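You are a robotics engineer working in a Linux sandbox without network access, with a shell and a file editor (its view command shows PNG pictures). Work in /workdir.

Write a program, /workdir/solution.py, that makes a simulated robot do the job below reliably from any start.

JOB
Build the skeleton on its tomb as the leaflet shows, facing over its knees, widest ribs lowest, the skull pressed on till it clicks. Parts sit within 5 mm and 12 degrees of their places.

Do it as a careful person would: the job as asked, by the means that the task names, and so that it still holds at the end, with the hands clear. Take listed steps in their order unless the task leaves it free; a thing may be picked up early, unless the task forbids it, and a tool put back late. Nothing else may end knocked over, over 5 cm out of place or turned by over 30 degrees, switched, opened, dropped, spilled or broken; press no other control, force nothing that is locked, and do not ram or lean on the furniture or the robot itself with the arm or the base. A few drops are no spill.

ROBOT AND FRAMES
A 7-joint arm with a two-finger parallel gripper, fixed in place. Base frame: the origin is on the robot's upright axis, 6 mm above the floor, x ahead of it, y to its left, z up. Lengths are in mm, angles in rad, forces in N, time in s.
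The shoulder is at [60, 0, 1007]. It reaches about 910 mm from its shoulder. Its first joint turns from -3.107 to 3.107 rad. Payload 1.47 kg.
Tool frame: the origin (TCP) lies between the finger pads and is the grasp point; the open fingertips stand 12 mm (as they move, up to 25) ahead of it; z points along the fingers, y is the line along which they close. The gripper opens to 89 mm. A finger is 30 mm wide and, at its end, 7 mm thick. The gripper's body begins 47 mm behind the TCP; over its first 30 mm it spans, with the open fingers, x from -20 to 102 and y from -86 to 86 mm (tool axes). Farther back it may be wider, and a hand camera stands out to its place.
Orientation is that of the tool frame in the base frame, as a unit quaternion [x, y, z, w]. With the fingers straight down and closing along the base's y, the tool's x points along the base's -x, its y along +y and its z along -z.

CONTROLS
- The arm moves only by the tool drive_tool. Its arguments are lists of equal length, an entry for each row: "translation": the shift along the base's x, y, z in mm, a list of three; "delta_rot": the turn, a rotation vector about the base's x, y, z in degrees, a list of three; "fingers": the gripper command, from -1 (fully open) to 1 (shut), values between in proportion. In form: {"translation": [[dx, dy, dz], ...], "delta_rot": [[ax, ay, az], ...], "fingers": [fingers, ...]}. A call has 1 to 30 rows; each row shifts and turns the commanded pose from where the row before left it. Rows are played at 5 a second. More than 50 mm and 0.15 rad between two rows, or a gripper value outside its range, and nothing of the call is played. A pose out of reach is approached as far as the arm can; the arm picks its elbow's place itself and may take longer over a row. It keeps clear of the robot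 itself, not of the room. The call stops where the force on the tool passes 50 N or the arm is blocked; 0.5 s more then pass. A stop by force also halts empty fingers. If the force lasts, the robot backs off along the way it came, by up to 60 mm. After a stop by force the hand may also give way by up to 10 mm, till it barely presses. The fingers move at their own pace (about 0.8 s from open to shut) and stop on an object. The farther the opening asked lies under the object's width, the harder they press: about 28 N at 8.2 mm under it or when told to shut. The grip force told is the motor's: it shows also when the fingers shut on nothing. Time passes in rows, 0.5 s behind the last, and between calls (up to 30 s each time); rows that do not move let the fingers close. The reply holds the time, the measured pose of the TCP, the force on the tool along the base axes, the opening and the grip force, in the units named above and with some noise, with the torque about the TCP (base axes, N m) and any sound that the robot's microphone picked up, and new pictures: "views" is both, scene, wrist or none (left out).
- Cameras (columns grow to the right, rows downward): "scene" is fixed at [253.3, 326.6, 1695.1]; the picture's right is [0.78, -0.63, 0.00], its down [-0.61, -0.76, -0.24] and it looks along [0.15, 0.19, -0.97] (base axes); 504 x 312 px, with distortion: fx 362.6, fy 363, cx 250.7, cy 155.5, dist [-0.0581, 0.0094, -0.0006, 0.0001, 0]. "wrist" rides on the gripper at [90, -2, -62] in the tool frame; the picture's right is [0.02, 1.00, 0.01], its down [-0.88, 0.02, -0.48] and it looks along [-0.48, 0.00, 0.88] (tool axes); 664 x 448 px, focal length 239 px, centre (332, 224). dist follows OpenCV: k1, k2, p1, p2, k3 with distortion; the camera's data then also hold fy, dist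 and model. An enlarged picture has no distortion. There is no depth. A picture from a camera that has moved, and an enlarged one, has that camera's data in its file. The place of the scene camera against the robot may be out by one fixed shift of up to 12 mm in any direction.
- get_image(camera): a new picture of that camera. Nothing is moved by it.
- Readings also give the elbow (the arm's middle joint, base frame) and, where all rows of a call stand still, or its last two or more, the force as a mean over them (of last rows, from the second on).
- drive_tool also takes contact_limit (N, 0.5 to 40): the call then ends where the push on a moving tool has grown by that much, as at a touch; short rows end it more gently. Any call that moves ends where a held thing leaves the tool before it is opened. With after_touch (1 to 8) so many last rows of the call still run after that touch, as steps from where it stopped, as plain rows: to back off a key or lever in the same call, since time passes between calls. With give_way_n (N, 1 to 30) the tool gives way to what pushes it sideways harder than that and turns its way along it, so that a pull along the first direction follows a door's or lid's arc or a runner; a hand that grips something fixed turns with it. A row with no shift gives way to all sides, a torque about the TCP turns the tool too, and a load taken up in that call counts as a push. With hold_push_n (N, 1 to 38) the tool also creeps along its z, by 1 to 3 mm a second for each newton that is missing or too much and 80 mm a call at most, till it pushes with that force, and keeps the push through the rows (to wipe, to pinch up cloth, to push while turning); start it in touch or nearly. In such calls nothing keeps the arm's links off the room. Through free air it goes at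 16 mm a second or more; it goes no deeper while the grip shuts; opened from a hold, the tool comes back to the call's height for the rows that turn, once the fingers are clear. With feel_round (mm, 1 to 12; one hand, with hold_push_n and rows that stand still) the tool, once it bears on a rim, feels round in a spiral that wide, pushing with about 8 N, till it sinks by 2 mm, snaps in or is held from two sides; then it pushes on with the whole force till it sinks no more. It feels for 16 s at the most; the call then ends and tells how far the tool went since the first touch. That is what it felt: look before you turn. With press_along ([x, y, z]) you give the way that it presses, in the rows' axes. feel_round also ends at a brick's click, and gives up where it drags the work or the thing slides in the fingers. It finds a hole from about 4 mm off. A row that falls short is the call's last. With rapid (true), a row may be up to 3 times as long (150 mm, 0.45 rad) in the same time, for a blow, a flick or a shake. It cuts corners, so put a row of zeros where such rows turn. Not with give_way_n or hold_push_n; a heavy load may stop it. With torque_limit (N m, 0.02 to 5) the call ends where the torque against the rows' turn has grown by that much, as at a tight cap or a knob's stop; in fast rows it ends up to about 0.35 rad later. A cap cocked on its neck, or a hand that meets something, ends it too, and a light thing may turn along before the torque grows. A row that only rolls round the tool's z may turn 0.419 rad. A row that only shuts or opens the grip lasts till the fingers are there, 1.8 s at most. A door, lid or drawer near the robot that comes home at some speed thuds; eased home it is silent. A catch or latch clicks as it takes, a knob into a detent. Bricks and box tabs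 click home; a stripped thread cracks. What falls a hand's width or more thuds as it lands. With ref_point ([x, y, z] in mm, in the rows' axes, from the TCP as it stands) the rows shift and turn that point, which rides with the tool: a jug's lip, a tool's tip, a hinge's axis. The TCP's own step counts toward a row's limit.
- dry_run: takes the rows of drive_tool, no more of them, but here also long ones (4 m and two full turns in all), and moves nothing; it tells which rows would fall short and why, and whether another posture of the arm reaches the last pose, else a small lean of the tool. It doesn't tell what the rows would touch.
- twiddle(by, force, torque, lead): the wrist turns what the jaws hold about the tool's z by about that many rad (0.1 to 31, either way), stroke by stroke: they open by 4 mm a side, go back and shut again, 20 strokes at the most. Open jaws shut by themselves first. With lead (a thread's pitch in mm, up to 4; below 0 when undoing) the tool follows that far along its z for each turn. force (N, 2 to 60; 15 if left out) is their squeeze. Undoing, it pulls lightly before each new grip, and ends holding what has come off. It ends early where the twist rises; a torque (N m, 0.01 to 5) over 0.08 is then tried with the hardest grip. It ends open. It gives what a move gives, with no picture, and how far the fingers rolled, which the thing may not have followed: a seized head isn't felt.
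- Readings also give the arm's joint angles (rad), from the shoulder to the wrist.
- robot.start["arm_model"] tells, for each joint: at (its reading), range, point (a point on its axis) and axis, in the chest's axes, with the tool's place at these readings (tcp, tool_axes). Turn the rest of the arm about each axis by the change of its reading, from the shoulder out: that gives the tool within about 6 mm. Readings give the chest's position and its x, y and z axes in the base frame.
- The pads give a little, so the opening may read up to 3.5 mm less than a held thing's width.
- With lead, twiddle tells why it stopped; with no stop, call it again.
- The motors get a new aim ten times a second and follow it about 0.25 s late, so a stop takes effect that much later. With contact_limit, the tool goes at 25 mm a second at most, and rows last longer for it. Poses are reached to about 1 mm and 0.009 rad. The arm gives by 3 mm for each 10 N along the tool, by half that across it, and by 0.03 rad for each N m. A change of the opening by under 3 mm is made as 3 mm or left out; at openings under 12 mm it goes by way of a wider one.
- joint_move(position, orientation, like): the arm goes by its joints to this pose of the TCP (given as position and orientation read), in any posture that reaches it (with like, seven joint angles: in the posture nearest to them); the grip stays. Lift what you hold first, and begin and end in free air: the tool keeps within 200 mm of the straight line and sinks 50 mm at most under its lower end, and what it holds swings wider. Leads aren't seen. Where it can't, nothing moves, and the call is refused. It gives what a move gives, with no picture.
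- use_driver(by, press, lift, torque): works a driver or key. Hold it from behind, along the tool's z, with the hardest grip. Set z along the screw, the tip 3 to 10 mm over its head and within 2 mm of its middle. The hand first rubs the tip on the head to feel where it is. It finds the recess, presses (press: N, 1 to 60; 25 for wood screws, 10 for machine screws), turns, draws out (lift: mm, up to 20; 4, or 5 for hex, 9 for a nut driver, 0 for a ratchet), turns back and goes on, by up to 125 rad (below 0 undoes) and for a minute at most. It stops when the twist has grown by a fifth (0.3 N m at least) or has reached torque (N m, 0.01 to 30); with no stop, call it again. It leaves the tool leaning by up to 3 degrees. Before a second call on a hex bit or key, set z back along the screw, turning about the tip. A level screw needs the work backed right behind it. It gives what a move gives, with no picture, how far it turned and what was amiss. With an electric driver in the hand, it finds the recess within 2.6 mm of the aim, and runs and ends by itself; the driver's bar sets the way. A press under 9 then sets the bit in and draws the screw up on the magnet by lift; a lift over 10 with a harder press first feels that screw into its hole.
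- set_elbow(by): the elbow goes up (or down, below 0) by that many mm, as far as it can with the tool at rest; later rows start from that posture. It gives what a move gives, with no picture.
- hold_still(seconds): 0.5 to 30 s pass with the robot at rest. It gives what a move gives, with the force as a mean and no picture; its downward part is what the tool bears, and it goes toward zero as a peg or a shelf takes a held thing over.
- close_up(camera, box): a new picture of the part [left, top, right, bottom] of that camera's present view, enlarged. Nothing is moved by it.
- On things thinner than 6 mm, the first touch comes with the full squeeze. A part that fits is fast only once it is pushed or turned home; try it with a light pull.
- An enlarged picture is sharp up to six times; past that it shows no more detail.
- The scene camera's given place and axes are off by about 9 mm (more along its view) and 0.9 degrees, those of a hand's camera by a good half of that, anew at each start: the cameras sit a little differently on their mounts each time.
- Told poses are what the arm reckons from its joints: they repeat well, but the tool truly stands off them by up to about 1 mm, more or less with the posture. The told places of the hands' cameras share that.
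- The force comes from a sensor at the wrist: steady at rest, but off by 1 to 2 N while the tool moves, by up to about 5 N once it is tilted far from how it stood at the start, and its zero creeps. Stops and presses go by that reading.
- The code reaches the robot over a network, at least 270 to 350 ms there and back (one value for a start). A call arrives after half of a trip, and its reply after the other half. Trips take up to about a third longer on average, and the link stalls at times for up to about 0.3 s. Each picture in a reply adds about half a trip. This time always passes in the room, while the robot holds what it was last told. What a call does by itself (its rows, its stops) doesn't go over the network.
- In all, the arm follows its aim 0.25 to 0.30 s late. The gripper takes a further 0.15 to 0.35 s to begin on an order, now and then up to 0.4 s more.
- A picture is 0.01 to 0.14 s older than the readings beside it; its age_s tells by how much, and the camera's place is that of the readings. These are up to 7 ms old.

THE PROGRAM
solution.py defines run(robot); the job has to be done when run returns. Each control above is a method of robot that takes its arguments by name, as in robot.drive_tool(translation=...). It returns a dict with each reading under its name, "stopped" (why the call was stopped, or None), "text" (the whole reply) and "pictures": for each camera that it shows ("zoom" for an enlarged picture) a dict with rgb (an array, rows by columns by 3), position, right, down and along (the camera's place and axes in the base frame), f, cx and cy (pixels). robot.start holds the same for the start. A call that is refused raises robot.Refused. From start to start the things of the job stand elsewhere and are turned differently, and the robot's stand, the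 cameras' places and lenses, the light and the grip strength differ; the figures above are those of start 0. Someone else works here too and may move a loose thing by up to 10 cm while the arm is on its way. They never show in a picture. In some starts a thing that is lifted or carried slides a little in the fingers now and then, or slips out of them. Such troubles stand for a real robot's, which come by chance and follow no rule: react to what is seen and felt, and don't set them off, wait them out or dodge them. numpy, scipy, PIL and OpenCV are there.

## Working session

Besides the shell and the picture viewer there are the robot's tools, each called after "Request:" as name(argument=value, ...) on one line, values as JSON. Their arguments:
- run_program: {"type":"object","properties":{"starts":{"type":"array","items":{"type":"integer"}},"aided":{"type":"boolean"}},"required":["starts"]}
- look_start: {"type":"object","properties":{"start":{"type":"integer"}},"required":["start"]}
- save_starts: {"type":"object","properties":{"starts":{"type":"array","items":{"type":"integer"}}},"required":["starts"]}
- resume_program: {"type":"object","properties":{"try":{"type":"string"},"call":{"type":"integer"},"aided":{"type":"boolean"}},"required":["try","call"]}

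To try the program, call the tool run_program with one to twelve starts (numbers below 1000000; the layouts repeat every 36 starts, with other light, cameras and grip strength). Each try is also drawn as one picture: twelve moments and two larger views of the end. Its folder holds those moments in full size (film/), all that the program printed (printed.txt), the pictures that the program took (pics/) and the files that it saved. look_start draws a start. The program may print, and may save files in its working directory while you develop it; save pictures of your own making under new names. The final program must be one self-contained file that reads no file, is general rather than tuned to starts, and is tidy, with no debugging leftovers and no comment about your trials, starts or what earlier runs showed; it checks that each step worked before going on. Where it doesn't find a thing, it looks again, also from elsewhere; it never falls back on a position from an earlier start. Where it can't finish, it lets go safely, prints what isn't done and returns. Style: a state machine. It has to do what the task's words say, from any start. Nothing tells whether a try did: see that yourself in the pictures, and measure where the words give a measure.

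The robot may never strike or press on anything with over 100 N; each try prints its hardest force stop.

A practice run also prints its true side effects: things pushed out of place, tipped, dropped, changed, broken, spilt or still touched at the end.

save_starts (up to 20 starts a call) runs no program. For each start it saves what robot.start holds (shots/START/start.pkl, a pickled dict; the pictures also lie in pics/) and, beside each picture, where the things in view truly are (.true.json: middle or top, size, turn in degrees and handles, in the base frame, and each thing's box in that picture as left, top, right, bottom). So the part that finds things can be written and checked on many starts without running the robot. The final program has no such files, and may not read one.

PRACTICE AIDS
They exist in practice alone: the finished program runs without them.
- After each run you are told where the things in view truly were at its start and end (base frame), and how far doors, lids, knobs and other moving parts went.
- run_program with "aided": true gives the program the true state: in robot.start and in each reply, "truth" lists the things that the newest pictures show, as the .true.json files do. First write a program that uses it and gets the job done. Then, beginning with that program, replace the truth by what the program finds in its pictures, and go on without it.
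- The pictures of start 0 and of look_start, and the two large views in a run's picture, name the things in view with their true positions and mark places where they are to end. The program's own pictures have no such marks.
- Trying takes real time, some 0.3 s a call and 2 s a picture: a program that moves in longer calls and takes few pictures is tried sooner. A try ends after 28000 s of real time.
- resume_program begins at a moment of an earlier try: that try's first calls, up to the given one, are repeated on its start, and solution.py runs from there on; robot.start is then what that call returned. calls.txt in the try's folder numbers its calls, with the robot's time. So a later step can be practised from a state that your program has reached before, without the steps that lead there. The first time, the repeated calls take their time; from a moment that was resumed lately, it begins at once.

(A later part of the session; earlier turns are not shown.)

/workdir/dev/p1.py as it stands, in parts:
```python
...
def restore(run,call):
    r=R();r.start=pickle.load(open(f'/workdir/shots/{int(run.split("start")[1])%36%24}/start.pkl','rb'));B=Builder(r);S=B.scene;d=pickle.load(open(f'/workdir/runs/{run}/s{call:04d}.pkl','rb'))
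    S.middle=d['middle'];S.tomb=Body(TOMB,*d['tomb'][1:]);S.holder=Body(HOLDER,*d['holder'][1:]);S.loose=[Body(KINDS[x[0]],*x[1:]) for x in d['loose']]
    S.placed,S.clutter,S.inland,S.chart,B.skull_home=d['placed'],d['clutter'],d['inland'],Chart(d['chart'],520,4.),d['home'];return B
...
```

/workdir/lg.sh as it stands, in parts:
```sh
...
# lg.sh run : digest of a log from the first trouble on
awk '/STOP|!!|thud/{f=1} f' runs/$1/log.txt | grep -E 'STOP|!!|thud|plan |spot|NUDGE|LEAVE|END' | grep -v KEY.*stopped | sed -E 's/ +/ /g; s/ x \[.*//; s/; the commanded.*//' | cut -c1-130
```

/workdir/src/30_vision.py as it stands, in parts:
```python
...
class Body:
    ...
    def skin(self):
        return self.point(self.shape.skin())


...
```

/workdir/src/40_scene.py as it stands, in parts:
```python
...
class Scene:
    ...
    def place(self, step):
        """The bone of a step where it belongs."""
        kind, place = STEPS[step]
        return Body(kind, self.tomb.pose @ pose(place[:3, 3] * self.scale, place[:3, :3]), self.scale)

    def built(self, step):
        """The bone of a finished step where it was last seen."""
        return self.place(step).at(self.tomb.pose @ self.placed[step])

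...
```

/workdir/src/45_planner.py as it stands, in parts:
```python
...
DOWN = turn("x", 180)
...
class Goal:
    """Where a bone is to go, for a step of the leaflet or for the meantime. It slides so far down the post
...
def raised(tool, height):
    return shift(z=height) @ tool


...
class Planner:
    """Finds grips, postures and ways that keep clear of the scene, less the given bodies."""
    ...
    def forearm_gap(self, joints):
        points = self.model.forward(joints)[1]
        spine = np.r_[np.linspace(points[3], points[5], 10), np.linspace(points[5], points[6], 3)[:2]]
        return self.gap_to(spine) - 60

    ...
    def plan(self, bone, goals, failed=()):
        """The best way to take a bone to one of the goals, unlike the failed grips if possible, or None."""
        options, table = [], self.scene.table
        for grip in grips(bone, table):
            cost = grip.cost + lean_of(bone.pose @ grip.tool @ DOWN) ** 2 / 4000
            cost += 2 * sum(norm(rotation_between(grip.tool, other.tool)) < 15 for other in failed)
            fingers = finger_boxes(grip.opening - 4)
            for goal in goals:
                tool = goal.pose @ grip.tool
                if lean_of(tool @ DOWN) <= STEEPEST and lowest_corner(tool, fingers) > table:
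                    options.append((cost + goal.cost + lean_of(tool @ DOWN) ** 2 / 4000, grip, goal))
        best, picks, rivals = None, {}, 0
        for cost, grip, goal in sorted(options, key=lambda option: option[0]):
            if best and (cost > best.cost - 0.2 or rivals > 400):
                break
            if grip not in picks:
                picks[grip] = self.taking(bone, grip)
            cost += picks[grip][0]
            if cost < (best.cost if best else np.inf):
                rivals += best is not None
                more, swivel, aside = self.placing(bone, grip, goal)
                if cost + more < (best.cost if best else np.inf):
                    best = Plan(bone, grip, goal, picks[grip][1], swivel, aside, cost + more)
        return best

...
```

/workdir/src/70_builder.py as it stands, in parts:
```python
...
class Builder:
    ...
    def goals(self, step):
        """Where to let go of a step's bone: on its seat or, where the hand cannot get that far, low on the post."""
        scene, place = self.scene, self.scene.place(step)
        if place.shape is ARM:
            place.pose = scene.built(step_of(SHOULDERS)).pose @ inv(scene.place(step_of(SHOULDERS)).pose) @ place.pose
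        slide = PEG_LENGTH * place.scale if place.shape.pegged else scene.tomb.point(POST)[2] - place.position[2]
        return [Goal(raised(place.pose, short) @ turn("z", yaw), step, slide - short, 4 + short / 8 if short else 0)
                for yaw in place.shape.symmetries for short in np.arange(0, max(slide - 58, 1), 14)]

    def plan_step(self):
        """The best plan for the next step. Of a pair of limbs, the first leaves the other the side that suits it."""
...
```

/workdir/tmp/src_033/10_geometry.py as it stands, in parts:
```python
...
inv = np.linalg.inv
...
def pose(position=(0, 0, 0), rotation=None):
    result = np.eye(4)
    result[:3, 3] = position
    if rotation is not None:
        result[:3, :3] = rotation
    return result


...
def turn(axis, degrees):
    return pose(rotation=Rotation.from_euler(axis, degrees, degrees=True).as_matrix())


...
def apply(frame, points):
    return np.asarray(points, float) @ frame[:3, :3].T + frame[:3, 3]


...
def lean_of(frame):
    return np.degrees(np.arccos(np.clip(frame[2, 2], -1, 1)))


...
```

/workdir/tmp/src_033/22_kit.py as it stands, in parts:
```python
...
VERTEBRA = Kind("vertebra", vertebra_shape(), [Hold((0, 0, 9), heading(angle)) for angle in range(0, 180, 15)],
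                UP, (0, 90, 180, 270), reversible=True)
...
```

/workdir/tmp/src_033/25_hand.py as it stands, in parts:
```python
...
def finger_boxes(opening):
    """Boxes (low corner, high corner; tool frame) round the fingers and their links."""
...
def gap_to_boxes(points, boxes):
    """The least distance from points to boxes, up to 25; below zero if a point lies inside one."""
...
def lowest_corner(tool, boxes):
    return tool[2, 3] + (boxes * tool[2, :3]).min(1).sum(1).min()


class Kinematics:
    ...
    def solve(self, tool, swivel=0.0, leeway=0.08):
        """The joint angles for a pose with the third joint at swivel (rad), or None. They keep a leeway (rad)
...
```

```bash
cd /workdir && L=runs/035_start40/log.txt; (sed -n '661,668p;694,701p;727,734p;1105,1112p;1139,1146p;1163,1170p;1196,1203p' $L; echo; sed -n '1253,1324p' $L | grep -v 'travel' | awk '!/measure_hold/||++n%3==1' ) | sed -E 's/ +/ /g; s/; the commanded.*//; s/want \[.*\] got/got/; s/the force on the tool changed by as much as was asked/LIMIT/' | cut -c1-170; sed -n '72,76p' $L | cut -c1-150; sed -n '299,304p' $L | cut -c1-150
```

```text
 plan vertebra w 21.5 mid [-9. 0. 20.1] lean 50/50 sw -0.7/0.0 aside 26 to 4 cost 6.46 x [ 0.5 -0.5 0.8]
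[812s c409] APPROACH step 4
 travel [ 396. 168. 1024.] -> [416. 471. 797.] lean 50 (-0.7,) got [ 1.62 0.59 -0.7 2.11 2.47 0.46 -2.28] c413
 fit#474 measure_loose vertebra 0.92 d [-0.1 -0.2 0.1] r [ 0. 0. -0.1] 
[828s c414] GRIP step 4
 KEY c415 stopped in row 10 : LIMIT
 drive False err [-5.6 -9.2 10.1] F [-1.1 -1.2 0.8] op 31.9
 !! Setback('the fingers met something on their way to the vertebra')
 plan vertebra w 21.5 mid [-9. 0. 20.1] lean 55/55 sw -0.7/0.0 aside 25 to 4 cost 6.72 x [0.4 0.4 0.8]
[922s c473] APPROACH step 4
 travel [ 222. 311. 1047.] -> [414. 467. 792.] lean 55 (-0.7,) got [ 1.59 0.58 -0.68 2.17 2.63 0.57 -2.45] c477
 fit#479 measure_loose vertebra 0.92 d [-0.3 -0.2 0.1] r [ 0. 0. -0.3] 
[939s c478] GRIP step 4
 KEY c479 stopped in row 11 : LIMIT
 drive False err [-3.1 -6.5 4.7] F [-0.4 -2.1 0.7] op 32.5
 !! Setback('the fingers met something on their way to the vertebra')
 plan vertebra w 21.5 mid [-9. 0. 20.] lean 60/60 sw 0.0/0.0 aside 24 to 4 cost 7.49 x [0.4 0.2 0.9]
[1043s c540] APPROACH step 4
 travel [ 396. 169. 1024.] -> [399. 472. 787.] lean 60 (0.0,) got [ 1.04 0.76 0.01 2.33 0.24 -1. -0.02] c544
 fit#484 measure_loose vertebra 0.91 d [ 0.2 -0.2 0.1] r [ 0. 0. -0.2] 
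[1059s c545] GRIP step 4
 drive True err [ 0.4 -0.4 -0.4] F [-0. -1.3 0.5] op 32.5
 drive True err [ 0.3 -0.3 -0.3] F [-0.1 -1.4 0.5] op 21.5
[1068s c548] CARRY step 4
 plan shoulder bone w 18.3 mid [-5. 0. 18.8] lean 5/5 sw 0.0/0.0 aside 50 to 8 cost 2.39 x [-1. 0. 0.1]
[1278s c650] APPROACH step 8
 travel [533. 415. 957.] -> [473. 297. 814.] lean 5 (0.0,) got [ 0.64 0.34 0.01 2.08 -0.13 0.72 1.61] c653
 fit#798 measure_loose shoulder bone 0.95 d [ 0. -0.4 0.2] r [0. 0. 0.] 
[1284s c654] GRIP step 8
 KEY c655 stopped in row 13 : LIMIT
 drive False err [0.5 0.5 3.6] F [-0.7 -1.6 1.1] op 28.7
 !! Setback('the fingers met something on their way to the shoulder bone')
 plan shoulder bone w 18.3 mid [-5. 0. 18.8] lean 5/5 sw 0.0/0.0 aside 50 to 8 cost 2.29 x [1. 0. 0.1]
[1397s c721] APPROACH step 8
 travel [ 281. 504. 1046.] -> [475. 294. 814.] lean 5 (0.0,) got [ 0.57 0.35 0.02 2.06 0.12 0.74 -1.78] c724
 fit#803 measure_loose shoulder bone 0.99 d [-0.2 -0.1 0.2] r [0. 0. 0.] 
[1408s c725] GRIP step 8
 drive True err [0.1 0.3 0.6] F [-0.2 -1.1 0.8] op 28.7
 drive True err [0.1 0.3 0.7] F [-0.2 -1.1 0.9] op 18.3
[1416s c728] CARRY step 8
 plan skull w 41.8 mid [0. 0. 9.7] lean 0/0 sw 0.0/0.0 aside 29 to 9 cost 0.69 x [ 0. -1. 0.]
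[1445s c744] APPROACH step 9
 travel [548. 400. 974.] -> [221. 596. 825.] lean 0 (0.0,) got [ 1.28 0.65 0.03 1.55 -0.02 0.95 0.39] c747
 fit#812 measure_loose skull 0.91 d [-0.2 -0.3 0.2] r [0. 0. 0.4] 
[1453s c748] GRIP step 9
 drive True err [ 0.6 -0. 0. ] F [-0.5 -1.2 1.1] op 53.1
 drive True err [0.7 0.1 0.2] F [-0.6 -1.3 1.2] op 0.0
 !! Setback('the fingers did not close on the skull')
 plan skull w 41.8 mid [0. 0. 9.7] lean 20/20 sw 0.0/0.0 aside 21 to 9 cost 1.04 x [ 0. -0.9 -0.3]
[1566s c813] APPROACH step 9
 travel [-106. 633. 1047.] -> [172. 559. 821.] lean 20 (0.0,) got [1.3 0.77 0.03 1.33 0.1 1.38 0.33] c816
 fit#817 measure_loose skull 0.93 d [ 0.1 -0.3 0.3] r [0. 0. 0.5] 
[1581s c817] GRIP step 9
 drive True err [-0.4 0.5 -0.2] F [-0.6 -0.5 1.4] op 52.5
 drive True err [-0.1 0.5 -0. ] F [-0.5 -0.5 1.6] op 42.3
[1590s c820] CARRY step 9

 plan arm w 10.6 mid [ 5. 0. 10.9] lean 2/5 sw 0.0/0.0 aside 0 to 11 cost 4.79 x [ 1. -0. 0.1]
[1737s c882] APPROACH step 11
 fit#835 measure_loose arm 0.97 d [ 0.5 -0.9 0.1] r [ 0. -0. 0.3] 
[1757s c886] GRIP step 11
 drive True err [-0.2 -0.2 0.2] F [-0.5 -1. 1.7] op 22.0
 drive True err [-0.2 -0.2 0.2] F [-0.6 -1. 1.8] op 9.9
[1774s c893] CARRY step 11
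[1785s c898] AIM step 11
 fit#836 fitted arm 0.78 d [-0.1 0.6 -0.7] r [-0.1 -0. -0.6] 
 fit#837 fitted arm 0.88 d [ 3.2 0.7 -2.4] r [ 0.3 -0. -1.6] 
[1785s c899] ADAPT step 11
[1785s c899] CARRY step 11
[1792s c902] AIM step 11
 fit#838 fitted arm 0.90 d [-0. 0.1 -0.2] r [ 0.1 -0. -0.3] 
 fit#839 fitted arm 0.85 d [ 2.8 -0.1 -1.4] r [ 0.4 0. -0.6] 
 fit#840 measure_box tomb 0.91 d [ 0.4 -0.4 0. ] r [0. 0. 0.2] 
[1792s c904] INSERT step 11
 fit#841 fitted arm 0.88 d [-0. -0.1 0.1] r [ 0. -0. 0.] 
 fit#842 fitted arm 0.75 d [ 5.6 -0.7 -2.3] r [ 0.9 -0. -0.7] 
 KEY c909 stopped in row 10 : LIMIT
 drive False err [ 0.2 -1.1 6.7] F [-0.1 -0.4 4.1] op 9.9
 drive True err [ 0.2 -0.7 5.3] F [ 0.4 -0.9 10. ] op 9.9
[1807s c912] AIM step 11
 fit#843 fitted arm 0.95 d [ 1.2 -0. 1.7] r [ 0.1 1.8 -0. ] 
 fit#844 fitted arm 0.95 d [ 0.7 -0. 2.9] r [0. 2.7 0.2] 
 fit#845 measure_box tomb 0.90 d [0. 0.4 0. ] r [0. 0. 0.] 
[1807s c914] INSERT step 11
 fit#846 fitted arm 0.94 d [ 0.2 -0.1 0.5] r [0. 0.5 0.1] 
 fit#847 fitted arm 0.94 d [-0.1 -0. 1.3] r [-0. 1.1 0.2] 
 drive True err [ 0.8 -0.2 2.7] F [ 2. -0.4 5.3] op 9.9
 fit#848 fitted arm 0.94 d [-0.1 0.1 0.1] r [-0.1 0. 0. ] 
 fit#849 fitted arm 0.92 d [-0.4 0.1 0.7] r [-0.1 0.5 0.1] 
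 drive True err [ 1.4 -0.1 8.2] F [ 3.6 1.2 10.8] op 9.9
[1823s c923] AIM step 11
 fit#850 fitted arm 0.91 d [-0.6 0. -0.3] r [ 0.1 -0.7 -0.1] 
 fit#851 fitted arm 0.91 d [-1.1 0. 0.9] r [0. 0.3 0.1] 
 fit#852 measure_box tomb 0.91 d [ 0.1 -0.1 0. ] r [ 0. 0. -0.] 
[1823s c925] INSERT step 11
 fit#853 fitted arm 0.93 d [ 0.1 -0.1 0.4] r [-0. 0.4 0.1] 
 fit#854 fitted arm 0.93 d [-0.2 -0.1 1.3] r [-0.1 1. 0.3] 
 drive True err [ 0.8 -0. -0.2] F [-0.4 -1. 1.6] op 9.9
 fit#855 fitted arm 0.93 d [-0.1 0. 0. ] r [-0.1 -0. 0.1] 
 fit#856 fitted arm 0.92 d [-0.3 0. 0.6] r [-0.1 0.5 0.2] 
 drive True err [ 1.1 -0.2 4.5] F [ 0.7 -0.3 6.8] op 9.9
[1838s c934] AIM step 11
 fit#857 fitted arm 0.93 d [-0.2 -0.1 -0.1] r [ 0.1 -0.1 -0. ] 
 fit#858 fitted arm 0.92 d [-0.3 -0.1 0.3] r [0. 0.2 0.1] 
 fit#859 measure_box tomb 0.92 d [-0.1 0.1 0. ] r [ 0. 0. -0.] 
[1838s c936] INSERT step 11
 fit#860 fitted arm 0.93 d [ 0.6 -0.2 0.6] r [0.1 0.7 0.1] 
 fit#861 fitted arm 0.93 d [ 0.7 -0.2 0.4] r [0.1 0.5 0.1] 
 drive True err [0.2 0. 0.5] F [-0.3 -1.1 1.7] op 9.9
 fit#862 fitted arm 0.91 d [-0.5 0.2 -0.5] r [-0.2 -0.7 -0. ] 
 fit#863 fitted arm 0.91 d [-0.6 0.2 -0.3] r [-0.2 -0.5 0. ] 
 drive True err [ 0.7 -0.1 4.5] F [1.6 0.4 6.3] op 9.9
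[1854s c945] AIM step 11
 fit#864 fitted arm 0.92 d [-0.1 0.1 -0. ] r [ 0. 0. -0.1] 
 fit#865 fitted arm 0.92 d [-0.1 0. 0.1] r [ 0. 0.1 -0.1] 
 fit#866 measure_box tomb 0.90 d [-0.1 -0.1 0. ] r [0. 0. 0.] 
[1854s c947] INSERT step 11
 fit#867 fitted arm 0.91 d [ 2. -0.4 1.9] r [0.3 2.3 0.1] 
 fit#868 fitted arm 0.95 d [ 2.6 -0.6 0.7] r [ 0.5 1.5 -0.1] 
 !! Setback('the arm does not go home')
[1863s c953] RECOVER step 11
 drive True err [-0.3 0.3 0.5] F [-0.5 -1.3 1.4] op 9.9
 KEY c965 stopped in row 15 : LIMIT
 drive False err [-1. -0.1 23.8] F [-0.3 -1.3 1.6] op 9.9
 drive True err [-0.7 0.2 -0.1] F [-0.2 -1.2 1.7] op 29.9
[256s c129] AIM step 0
   fit#16 fitted leg 0.87 d [-0.2  0.3 -0.2] r [-0.3 -0.  -1. ] 
   fit#17 fitted leg 0.96 d [ 0.3  0.3 -0.9] r [-0.4  0.  -0.5] 
   fit#18 measure_box tomb 0.87 d [0.  0.2 0. ] r [ 0.  0. -0.] 
[256s c131] INSERT step 0
     travel [640. 335. 783.] -> [523. 399. 962.] lean 35 (0.0,) want [ 0.81  0.23  0.    1.94 -0.73  0.65  1.31] got [ 0.54  0.24  0.29  1.93 -0.81  0
[545s c265] AIM step 3
   fit#178 fitted vertebra 0.73 d [ 0.3  0.3 -0. ] r [-0.4 -0.1 -0.6] 
   fit#179 fitted vertebra 0.72 d [ 0.6  0.3 -0.2] r [-0.5 -0.3 -0.5] 
   fit#180 fitted vertebra 0.72 d [ 0.5 -1.1 -0.1] r [ 2.4 -0.3 -0.5] 
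   fit#181 fitted vertebra 0.72 d [1.  0.1 0.1] r [ 1.2 -0.3  0.5] 
```

View /workdir/runs/035_start40/film.png

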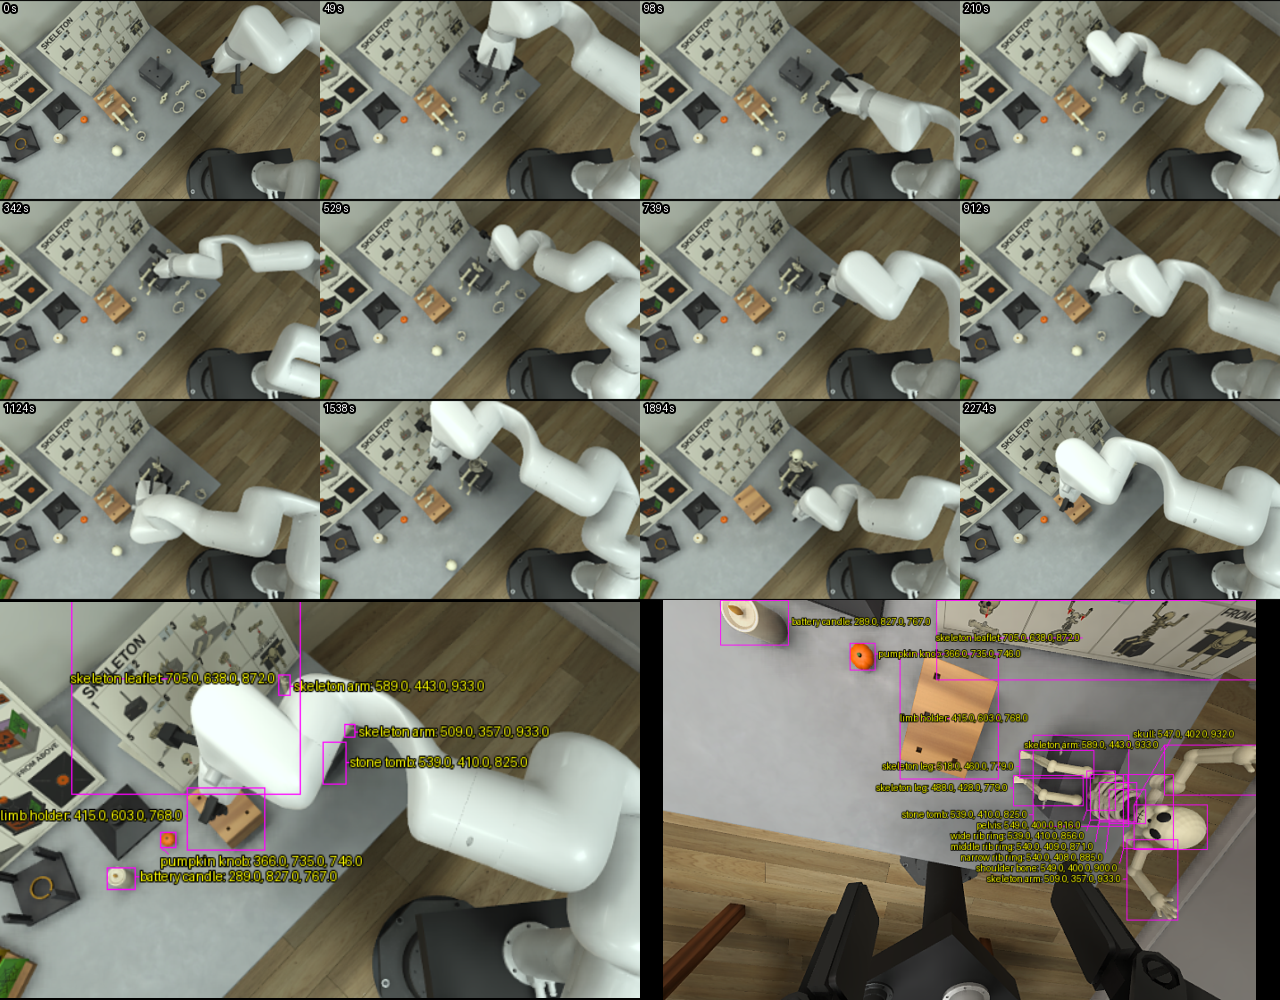

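```bash
cd /workdir && cat src/25_hand.py | sed -n 1,62p; cat > dev/q1.py <<'E'
from p1 import *
import re
for call,err in ((277,[-5,-10.3,10]),(342,[-3.2,-6.3,5.4])):
    B=restore('035_start40',call);S=B.scene
    if call==342: B.failed_grips=[g]
    p=B.plan_step();g=p.grip;tool=pose(np.array(err))@p.bone.pose@g.tool
    print(lean_of(tool@DOWN),g.middle,g.tool[:3,0])
    P=Planner(B.arm,S,p.bone);boxes=np.r_[finger_boxes(g.opening),P.body]
    for nm,b in [('tomb',S.tomb),('holder',S.holder)]+[(x.shape.name,x) for x in S.loose]+[(str(s),S.built(s)) for s in S.placed]:
        loc=apply(inv(tool),b.skin());G=[gap_to_boxes(loc,boxes[i:i+1]) for i in range(len(boxes))];i=int(np.argmin(G))
        if G[i]<25: j=np.argmin([gap_to_boxes(q[None],boxes[i:i+1]) for q in loc]);print('  ',nm,round(G[i],1),i,loc[j])
    print('  table',lowest_corner(tool,boxes)-S.table, 'forearm',P.forearm_gap(B.arm.model.solve(tool,-.7)))
E
cd dev; python3 q1.py
```

```text
# ---------------------------------------------------------------- the gripper and the arm

def tip_reach(opening):
    """How far the fingertips stand ahead of the TCP; they swing on 55 mm links."""
    return np.sqrt(55.0 ** 2 - (opening / 2 - 9.0) ** 2) - 30.0


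def finger_boxes(opening):
    """Boxes (low corner, high corner; tool frame) round the fingers and their links."""
    half, tip = opening / 2, tip_reach(opening)
    boxes = [((-15.5, half, tip - 41), (15.5, half + 7, tip)),
             ((-9, half + 7, tip - 48), (9, half + 14, tip - 8)),
             ((-16, half + 4, tip - 56), (16, half + 22, tip - 39)),
             ((-16, half + 4, tip - 68), (16, half + 33, tip - 50)),
             ((-16, min(half + 6, 14 + half / 3), -95), (16, max(half + 42, 57), tip - 62))]
    boxes += [((a[0], -b[1], a[2]), (b[0], -a[1], b[2])) for a, b in boxes]
    return np.array(boxes, float)


def body_boxes(lens):
    """Boxes round the gripper's body, the wrist, and the camera whose lens is at the given place."""
    x, y, z = lens
    return np.array([((-26, -42, -75), (26, 42, -47)), ((-32, -52, -105), (32, 52, -70)),
                     ((-38, -52, -155), (38, 52, -105)), ((-46, -46, -300), (46, 46, -150)),
                     ((-58, -17, -122), (-30, 17, -82)),
                     ((x - 18, y - 14, z - 42), (x + 18, y + 14, z - 3)),
                     ((55, min(y, 0) - 7, z - 56), (x, max(y, 0) + 7, z - 22)),
                     ((30, min(y, 0) - 7, -135), (60, max(y, 0) + 7, -98))], float)


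def gap_to_boxes(points, boxes):
    """The least distance from points to boxes, up to 25; below zero if a point lies inside one."""
    low, high = boxes[:, 0].min(0) - 25, boxes[:, 1].max(0) + 25
    for axis in (1, 0, 2):
        points = points[(points[:, axis] > low[axis]) & (points[:, axis] < high[axis])]
    if not len(points):
        return 25.0
    middle, half = boxes.mean(1).astype(np.float32), np.ptp(boxes, axis=1).astype(np.float32) / 2
    beyond = np.abs(points.T.astype(np.float32)[:, None] - middle.T[..., None]) - half.T[..., None]
    deepest = beyond.max(0).min()
    return float(deepest if deepest < 0 else min(25.0, np.sqrt((np.maximum(beyond, 0) ** 2).sum(0).min())))


def lowest_corner(tool, boxes):
    return tool[2, 3] + (boxes * tool[2, :3]).min(1).sum(1).min()


class Kinematics:
    """The arm's joints, from the model that the robot tells at the start."""

    def __init__(self, start):
        model = start["arm_model"]
        chest = pose(start["chest position"], np.array(start["chest axes"]).T)
        self.zero = np.array(model["at"])
        self.low, self.high = np.array(model["range"]).T
        self.points = apply(chest, model["point"])
        self.axes = unit(np.array(model["axis"]) @ chest[:3, :3].T)
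        self.crosses = np.array([np.cross(np.eye(3), axis) for axis in self.axes])
        self.tool = chest @ pose(model["tcp"], Rotation.from_matrix(np.array(model["tool_axes"]).T).as_matrix())
        self.shoulder = self.points[1]

    def bearing(self, point):
50.000000000000014 [-9.   0.  20.1] [ 0.45 -0.45  0.77]
   tomb 22.2 4 [-23.03  79.31 -80.28]
   holder 11.0 6 [ 10.88 -39.76  21.82]
   vertebra 9.4 5 [-13.8   -8.03  29.12]
   0 0.7 4 [ 11.24  58.99 -52.91]
  table 11.606513767523552 forearm inf
55.000000000000014 [-9.    0.   20.11] [0.41 0.41 0.82]
   tomb 21.2 4 [-13.1   79.51 -86.92]
   holder 9.7 6 [ 10.11 -38.93  20.67]
   vertebra 6.1 5 [-10.9  -10.36  25.91]
   0 1.4 4 [ 16.08  59.7  -53.27]
  table 7.314368080065947 forearm inf
```

```bash
cd /workdir && cp -r src tmp/src_035 && python3 - <<'E'
def sub(p,old,new):
    s=open(p).read();assert s.count(old)==1,(old,s.count(old));open(p,'w').write(s.replace(old,new))
sub('src/25_hand.py','max(half + 42, 57)','max(half + 45, 60)')
sub('src/45_planner.py','''                    options.append((cost + goal.cost + lean_of(tool @ DOWN) ** 2 / 4000, grip, goal))
''','''                    care = 30 if bone.shape is VERTEBRA and goal.slide else 1  # it rolls unless it falls flat
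                    options.append((cost + goal.cost + care * lean_of(tool @ DOWN) ** 2 / 4000, grip, goal))
''')
E
bash dev/pa.sh
```

```text
0 r619 5/6 5/6 40/7s 0/4/9D 15/3/5 5/6 0/7 0/7 5/5 10/14 0/11 5/14 43s
1 r475 ASIDE:vert 5/7 5/6 40/9 30/4/10 5/7/9D 15/4 5/7 0/8 5/6 10/14s 0/11 5/14 96s
2 r644 5/4/6s 5/3s 40/8 5/7/10D 5/7/8D 25/6 5/7 0/8 NUDGE 5/6 0/14 0/11 0/14 83s
3 r486 5/6 5/6 45/7s 0/8/10D 25/5/8 10/6 5/6 5/6 0/7 0/14 0/11 0/14 75s
4 r632 5/7 5/6 35/9s 5/7/10D 5/7/8D 20/5 5/7 5/7 5/6 0/14 20/11/6 5/14/5 123s
5 r576 5/6 5/6 40/8s 0/8/10D 25/4/8 15/5 5/6 5/6 0/7 0/14 0/11 0/14 62s
12 r559 5/5 5/5 35/7 0/7/9D 10/4/4 5/6 0/7 0/7 0/6 5/14 0/14 0/14 93s
13 r540 ASIDE:shou 5/5 5/5 35/9/4s 0/7/9D 5/3/4 5/6 0/7 0/7 0/6 0/14 0/11s 0/14 66s
14 r522 5/7 0/5 35/8 30/4/10 5/7/9D 15/6 5/7 5/7 5/6 0/14 0/8s 0/14 87s
15 r564 5/6 5/5 40/9 5/6/9D 10/3/5 5/6 0/7 0/7 0/6 0/14 0/11 0/14 75s
16 r627 5/7 5/6 40/8 0/8/10D 5/7/8D 10/6 5/7 5/6 0/7 0/14 5/11 0/14 74s
17 r501 ASIDE:narr 5/7/4s 5/7s 40/9 30/3/10 5/7/8D 30/6 5/7 5/7 0/7 0/14 5/11 0/14 93s
18 r507 ASIDE:wide 0/5 5/6 10/8/12D 0/8/10D 5/7/8D 10/3 5/7 5/7 0/7 5/5 5/11 0/14 72s
```

```bash
cd /workdir && python3 - <<'E'
def sub(p,old,new):
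    s=open(p).read();assert s.count(old)==1,(old,s.count(old));open(p,'w').write(s.replace(old,new))
sub('src/45_planner.py','care = 30 if','care = 15 if')
sub('src/70_builder.py','''        return [Goal(raised(place.pose, short) @ turn("z", yaw), step, slide - short, 4 + short / 8 if short else 0)
''','''        toll = 0.03 if place.shape is VERTEBRA else 0.3
        return [Goal(raised(place.pose, short) @ turn("z", yaw), step, slide - short, toll * short)
''')
E
bash dev/pa.sh; ./mk.sh dev/dbg.py
```

```text
0 r619 5/6 5/6 40/7s 10/5/4D 0/7D 5/6 0/7 0/7 5/5 10/14 0/11 5/14 39s
1 r475 ASIDE:vert 5/7 5/6 40/9 5/7D 5/7D 15/4 5/7 0/8 5/6 10/14s 0/11 5/14 65s
2 r644 5/4/6s 5/3s 40/8 5/7D 5/7D 25/6 5/7 0/8 NUDGE 5/6 0/14 0/11 0/14 52s
3 r486 5/6 5/6 45/7s 0/8D 5/6D 10/6 5/6 5/6 0/7 0/14 0/11 0/14 41s
4 r632 5/7 5/6 35/9s 5/7D 5/7D 20/5 5/7 5/7 5/6 0/14 20/11/6 5/14/5 111s
5 r576 5/6 5/6 40/8s 0/8D 0/8D 15/5 5/6 5/6 0/7 0/14 0/11 0/14 31s
6 r577 ASIDE:vert 0/5/4 0/5 5/6/15D 0/8D 5/7D 15/6 5/7 5/7 0/7 10/14 5/11 0/14 58s
7 r438 5/7 5/6 30/7 5/7D 0/8D 45/5/6 5/7 5/7 5/6 10/14s 0/11 0/14 48s
8 r541 TOMB(28,0,s0.96) 5/6/4 5/6 35/10/4s 5/6D 0/7D 5/6 0/7 0/7 0/6 0/14s 0/11 0/14s 36s
9 r452 5/5 5/5 40/9 5/6D 0/7D 5/6 0/7 5/6 0/6 0/14 0/14 5/14 39s
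12 r559 5/5 5/5 35/7 5/6D 0/7D 5/6 0/7 0/7 0/6 5/14 0/14 0/14 35s
13 r540 ASIDE:shou 5/5 5/5 35/9/4s 5/6D 0/7D 5/6 0/7 0/7 0/6 0/14 0/11s 0/14 35s
14 r522 5/7 0/5 35/8 5/7D 5/7D 15/6 5/7 5/7 5/6 0/14 0/8s 0/14 52s
15 r564 5/6 5/5 40/9 5/6D 5/6D 5/6 0/7 0/7 0/6 0/14 0/11 0/14 42s
16 r627 5/7 5/6 40/8 0/8D 5/7D 10/6 5/7 5/6 0/7 0/14 5/11 0/14 41s
17 r501 ASIDE:narr 5/7/4s 5/7s 40/9 5/7D 5/7D 30/6 5/7 5/7 0/7 0/14 5/11 0/14 50s
18 r507 ASIDE:wide 0/5 5/6 10/8/15D 5/7D 10/6D 10/3 5/7 5/7 0/7 5/5 5/11 0/14 42s
19 r467 5/6 5/6 30/6s 0/8D 0/8D 15/5 15/5 5/6 5/5 0/14 0/11 5/14s 48s
20 r592 5/5 5/5 35/7s 5/6D 0/7D 5/6 5/6 0/7 0/6 0/14 0/14/10 56/5/13 66s
21 r526 TOMB(36,0,s1.02) 5/6/5 5/6 30/8 0/8D 0/5/4D 15/5 5/7 5/7 0/7 0/14s 0/8s 0/14 52s
22 r568 5/6 0/4 35/9 0/8D 5/7D 15/5 5/7 5/7 0/7 15/11s 0/11 0/14 33s
23 r472 5/5 5/5 35/7 5/6D 0/7D 5/6 0/7 0/7 0/6 15/14s 5/11 0/14 24s
```

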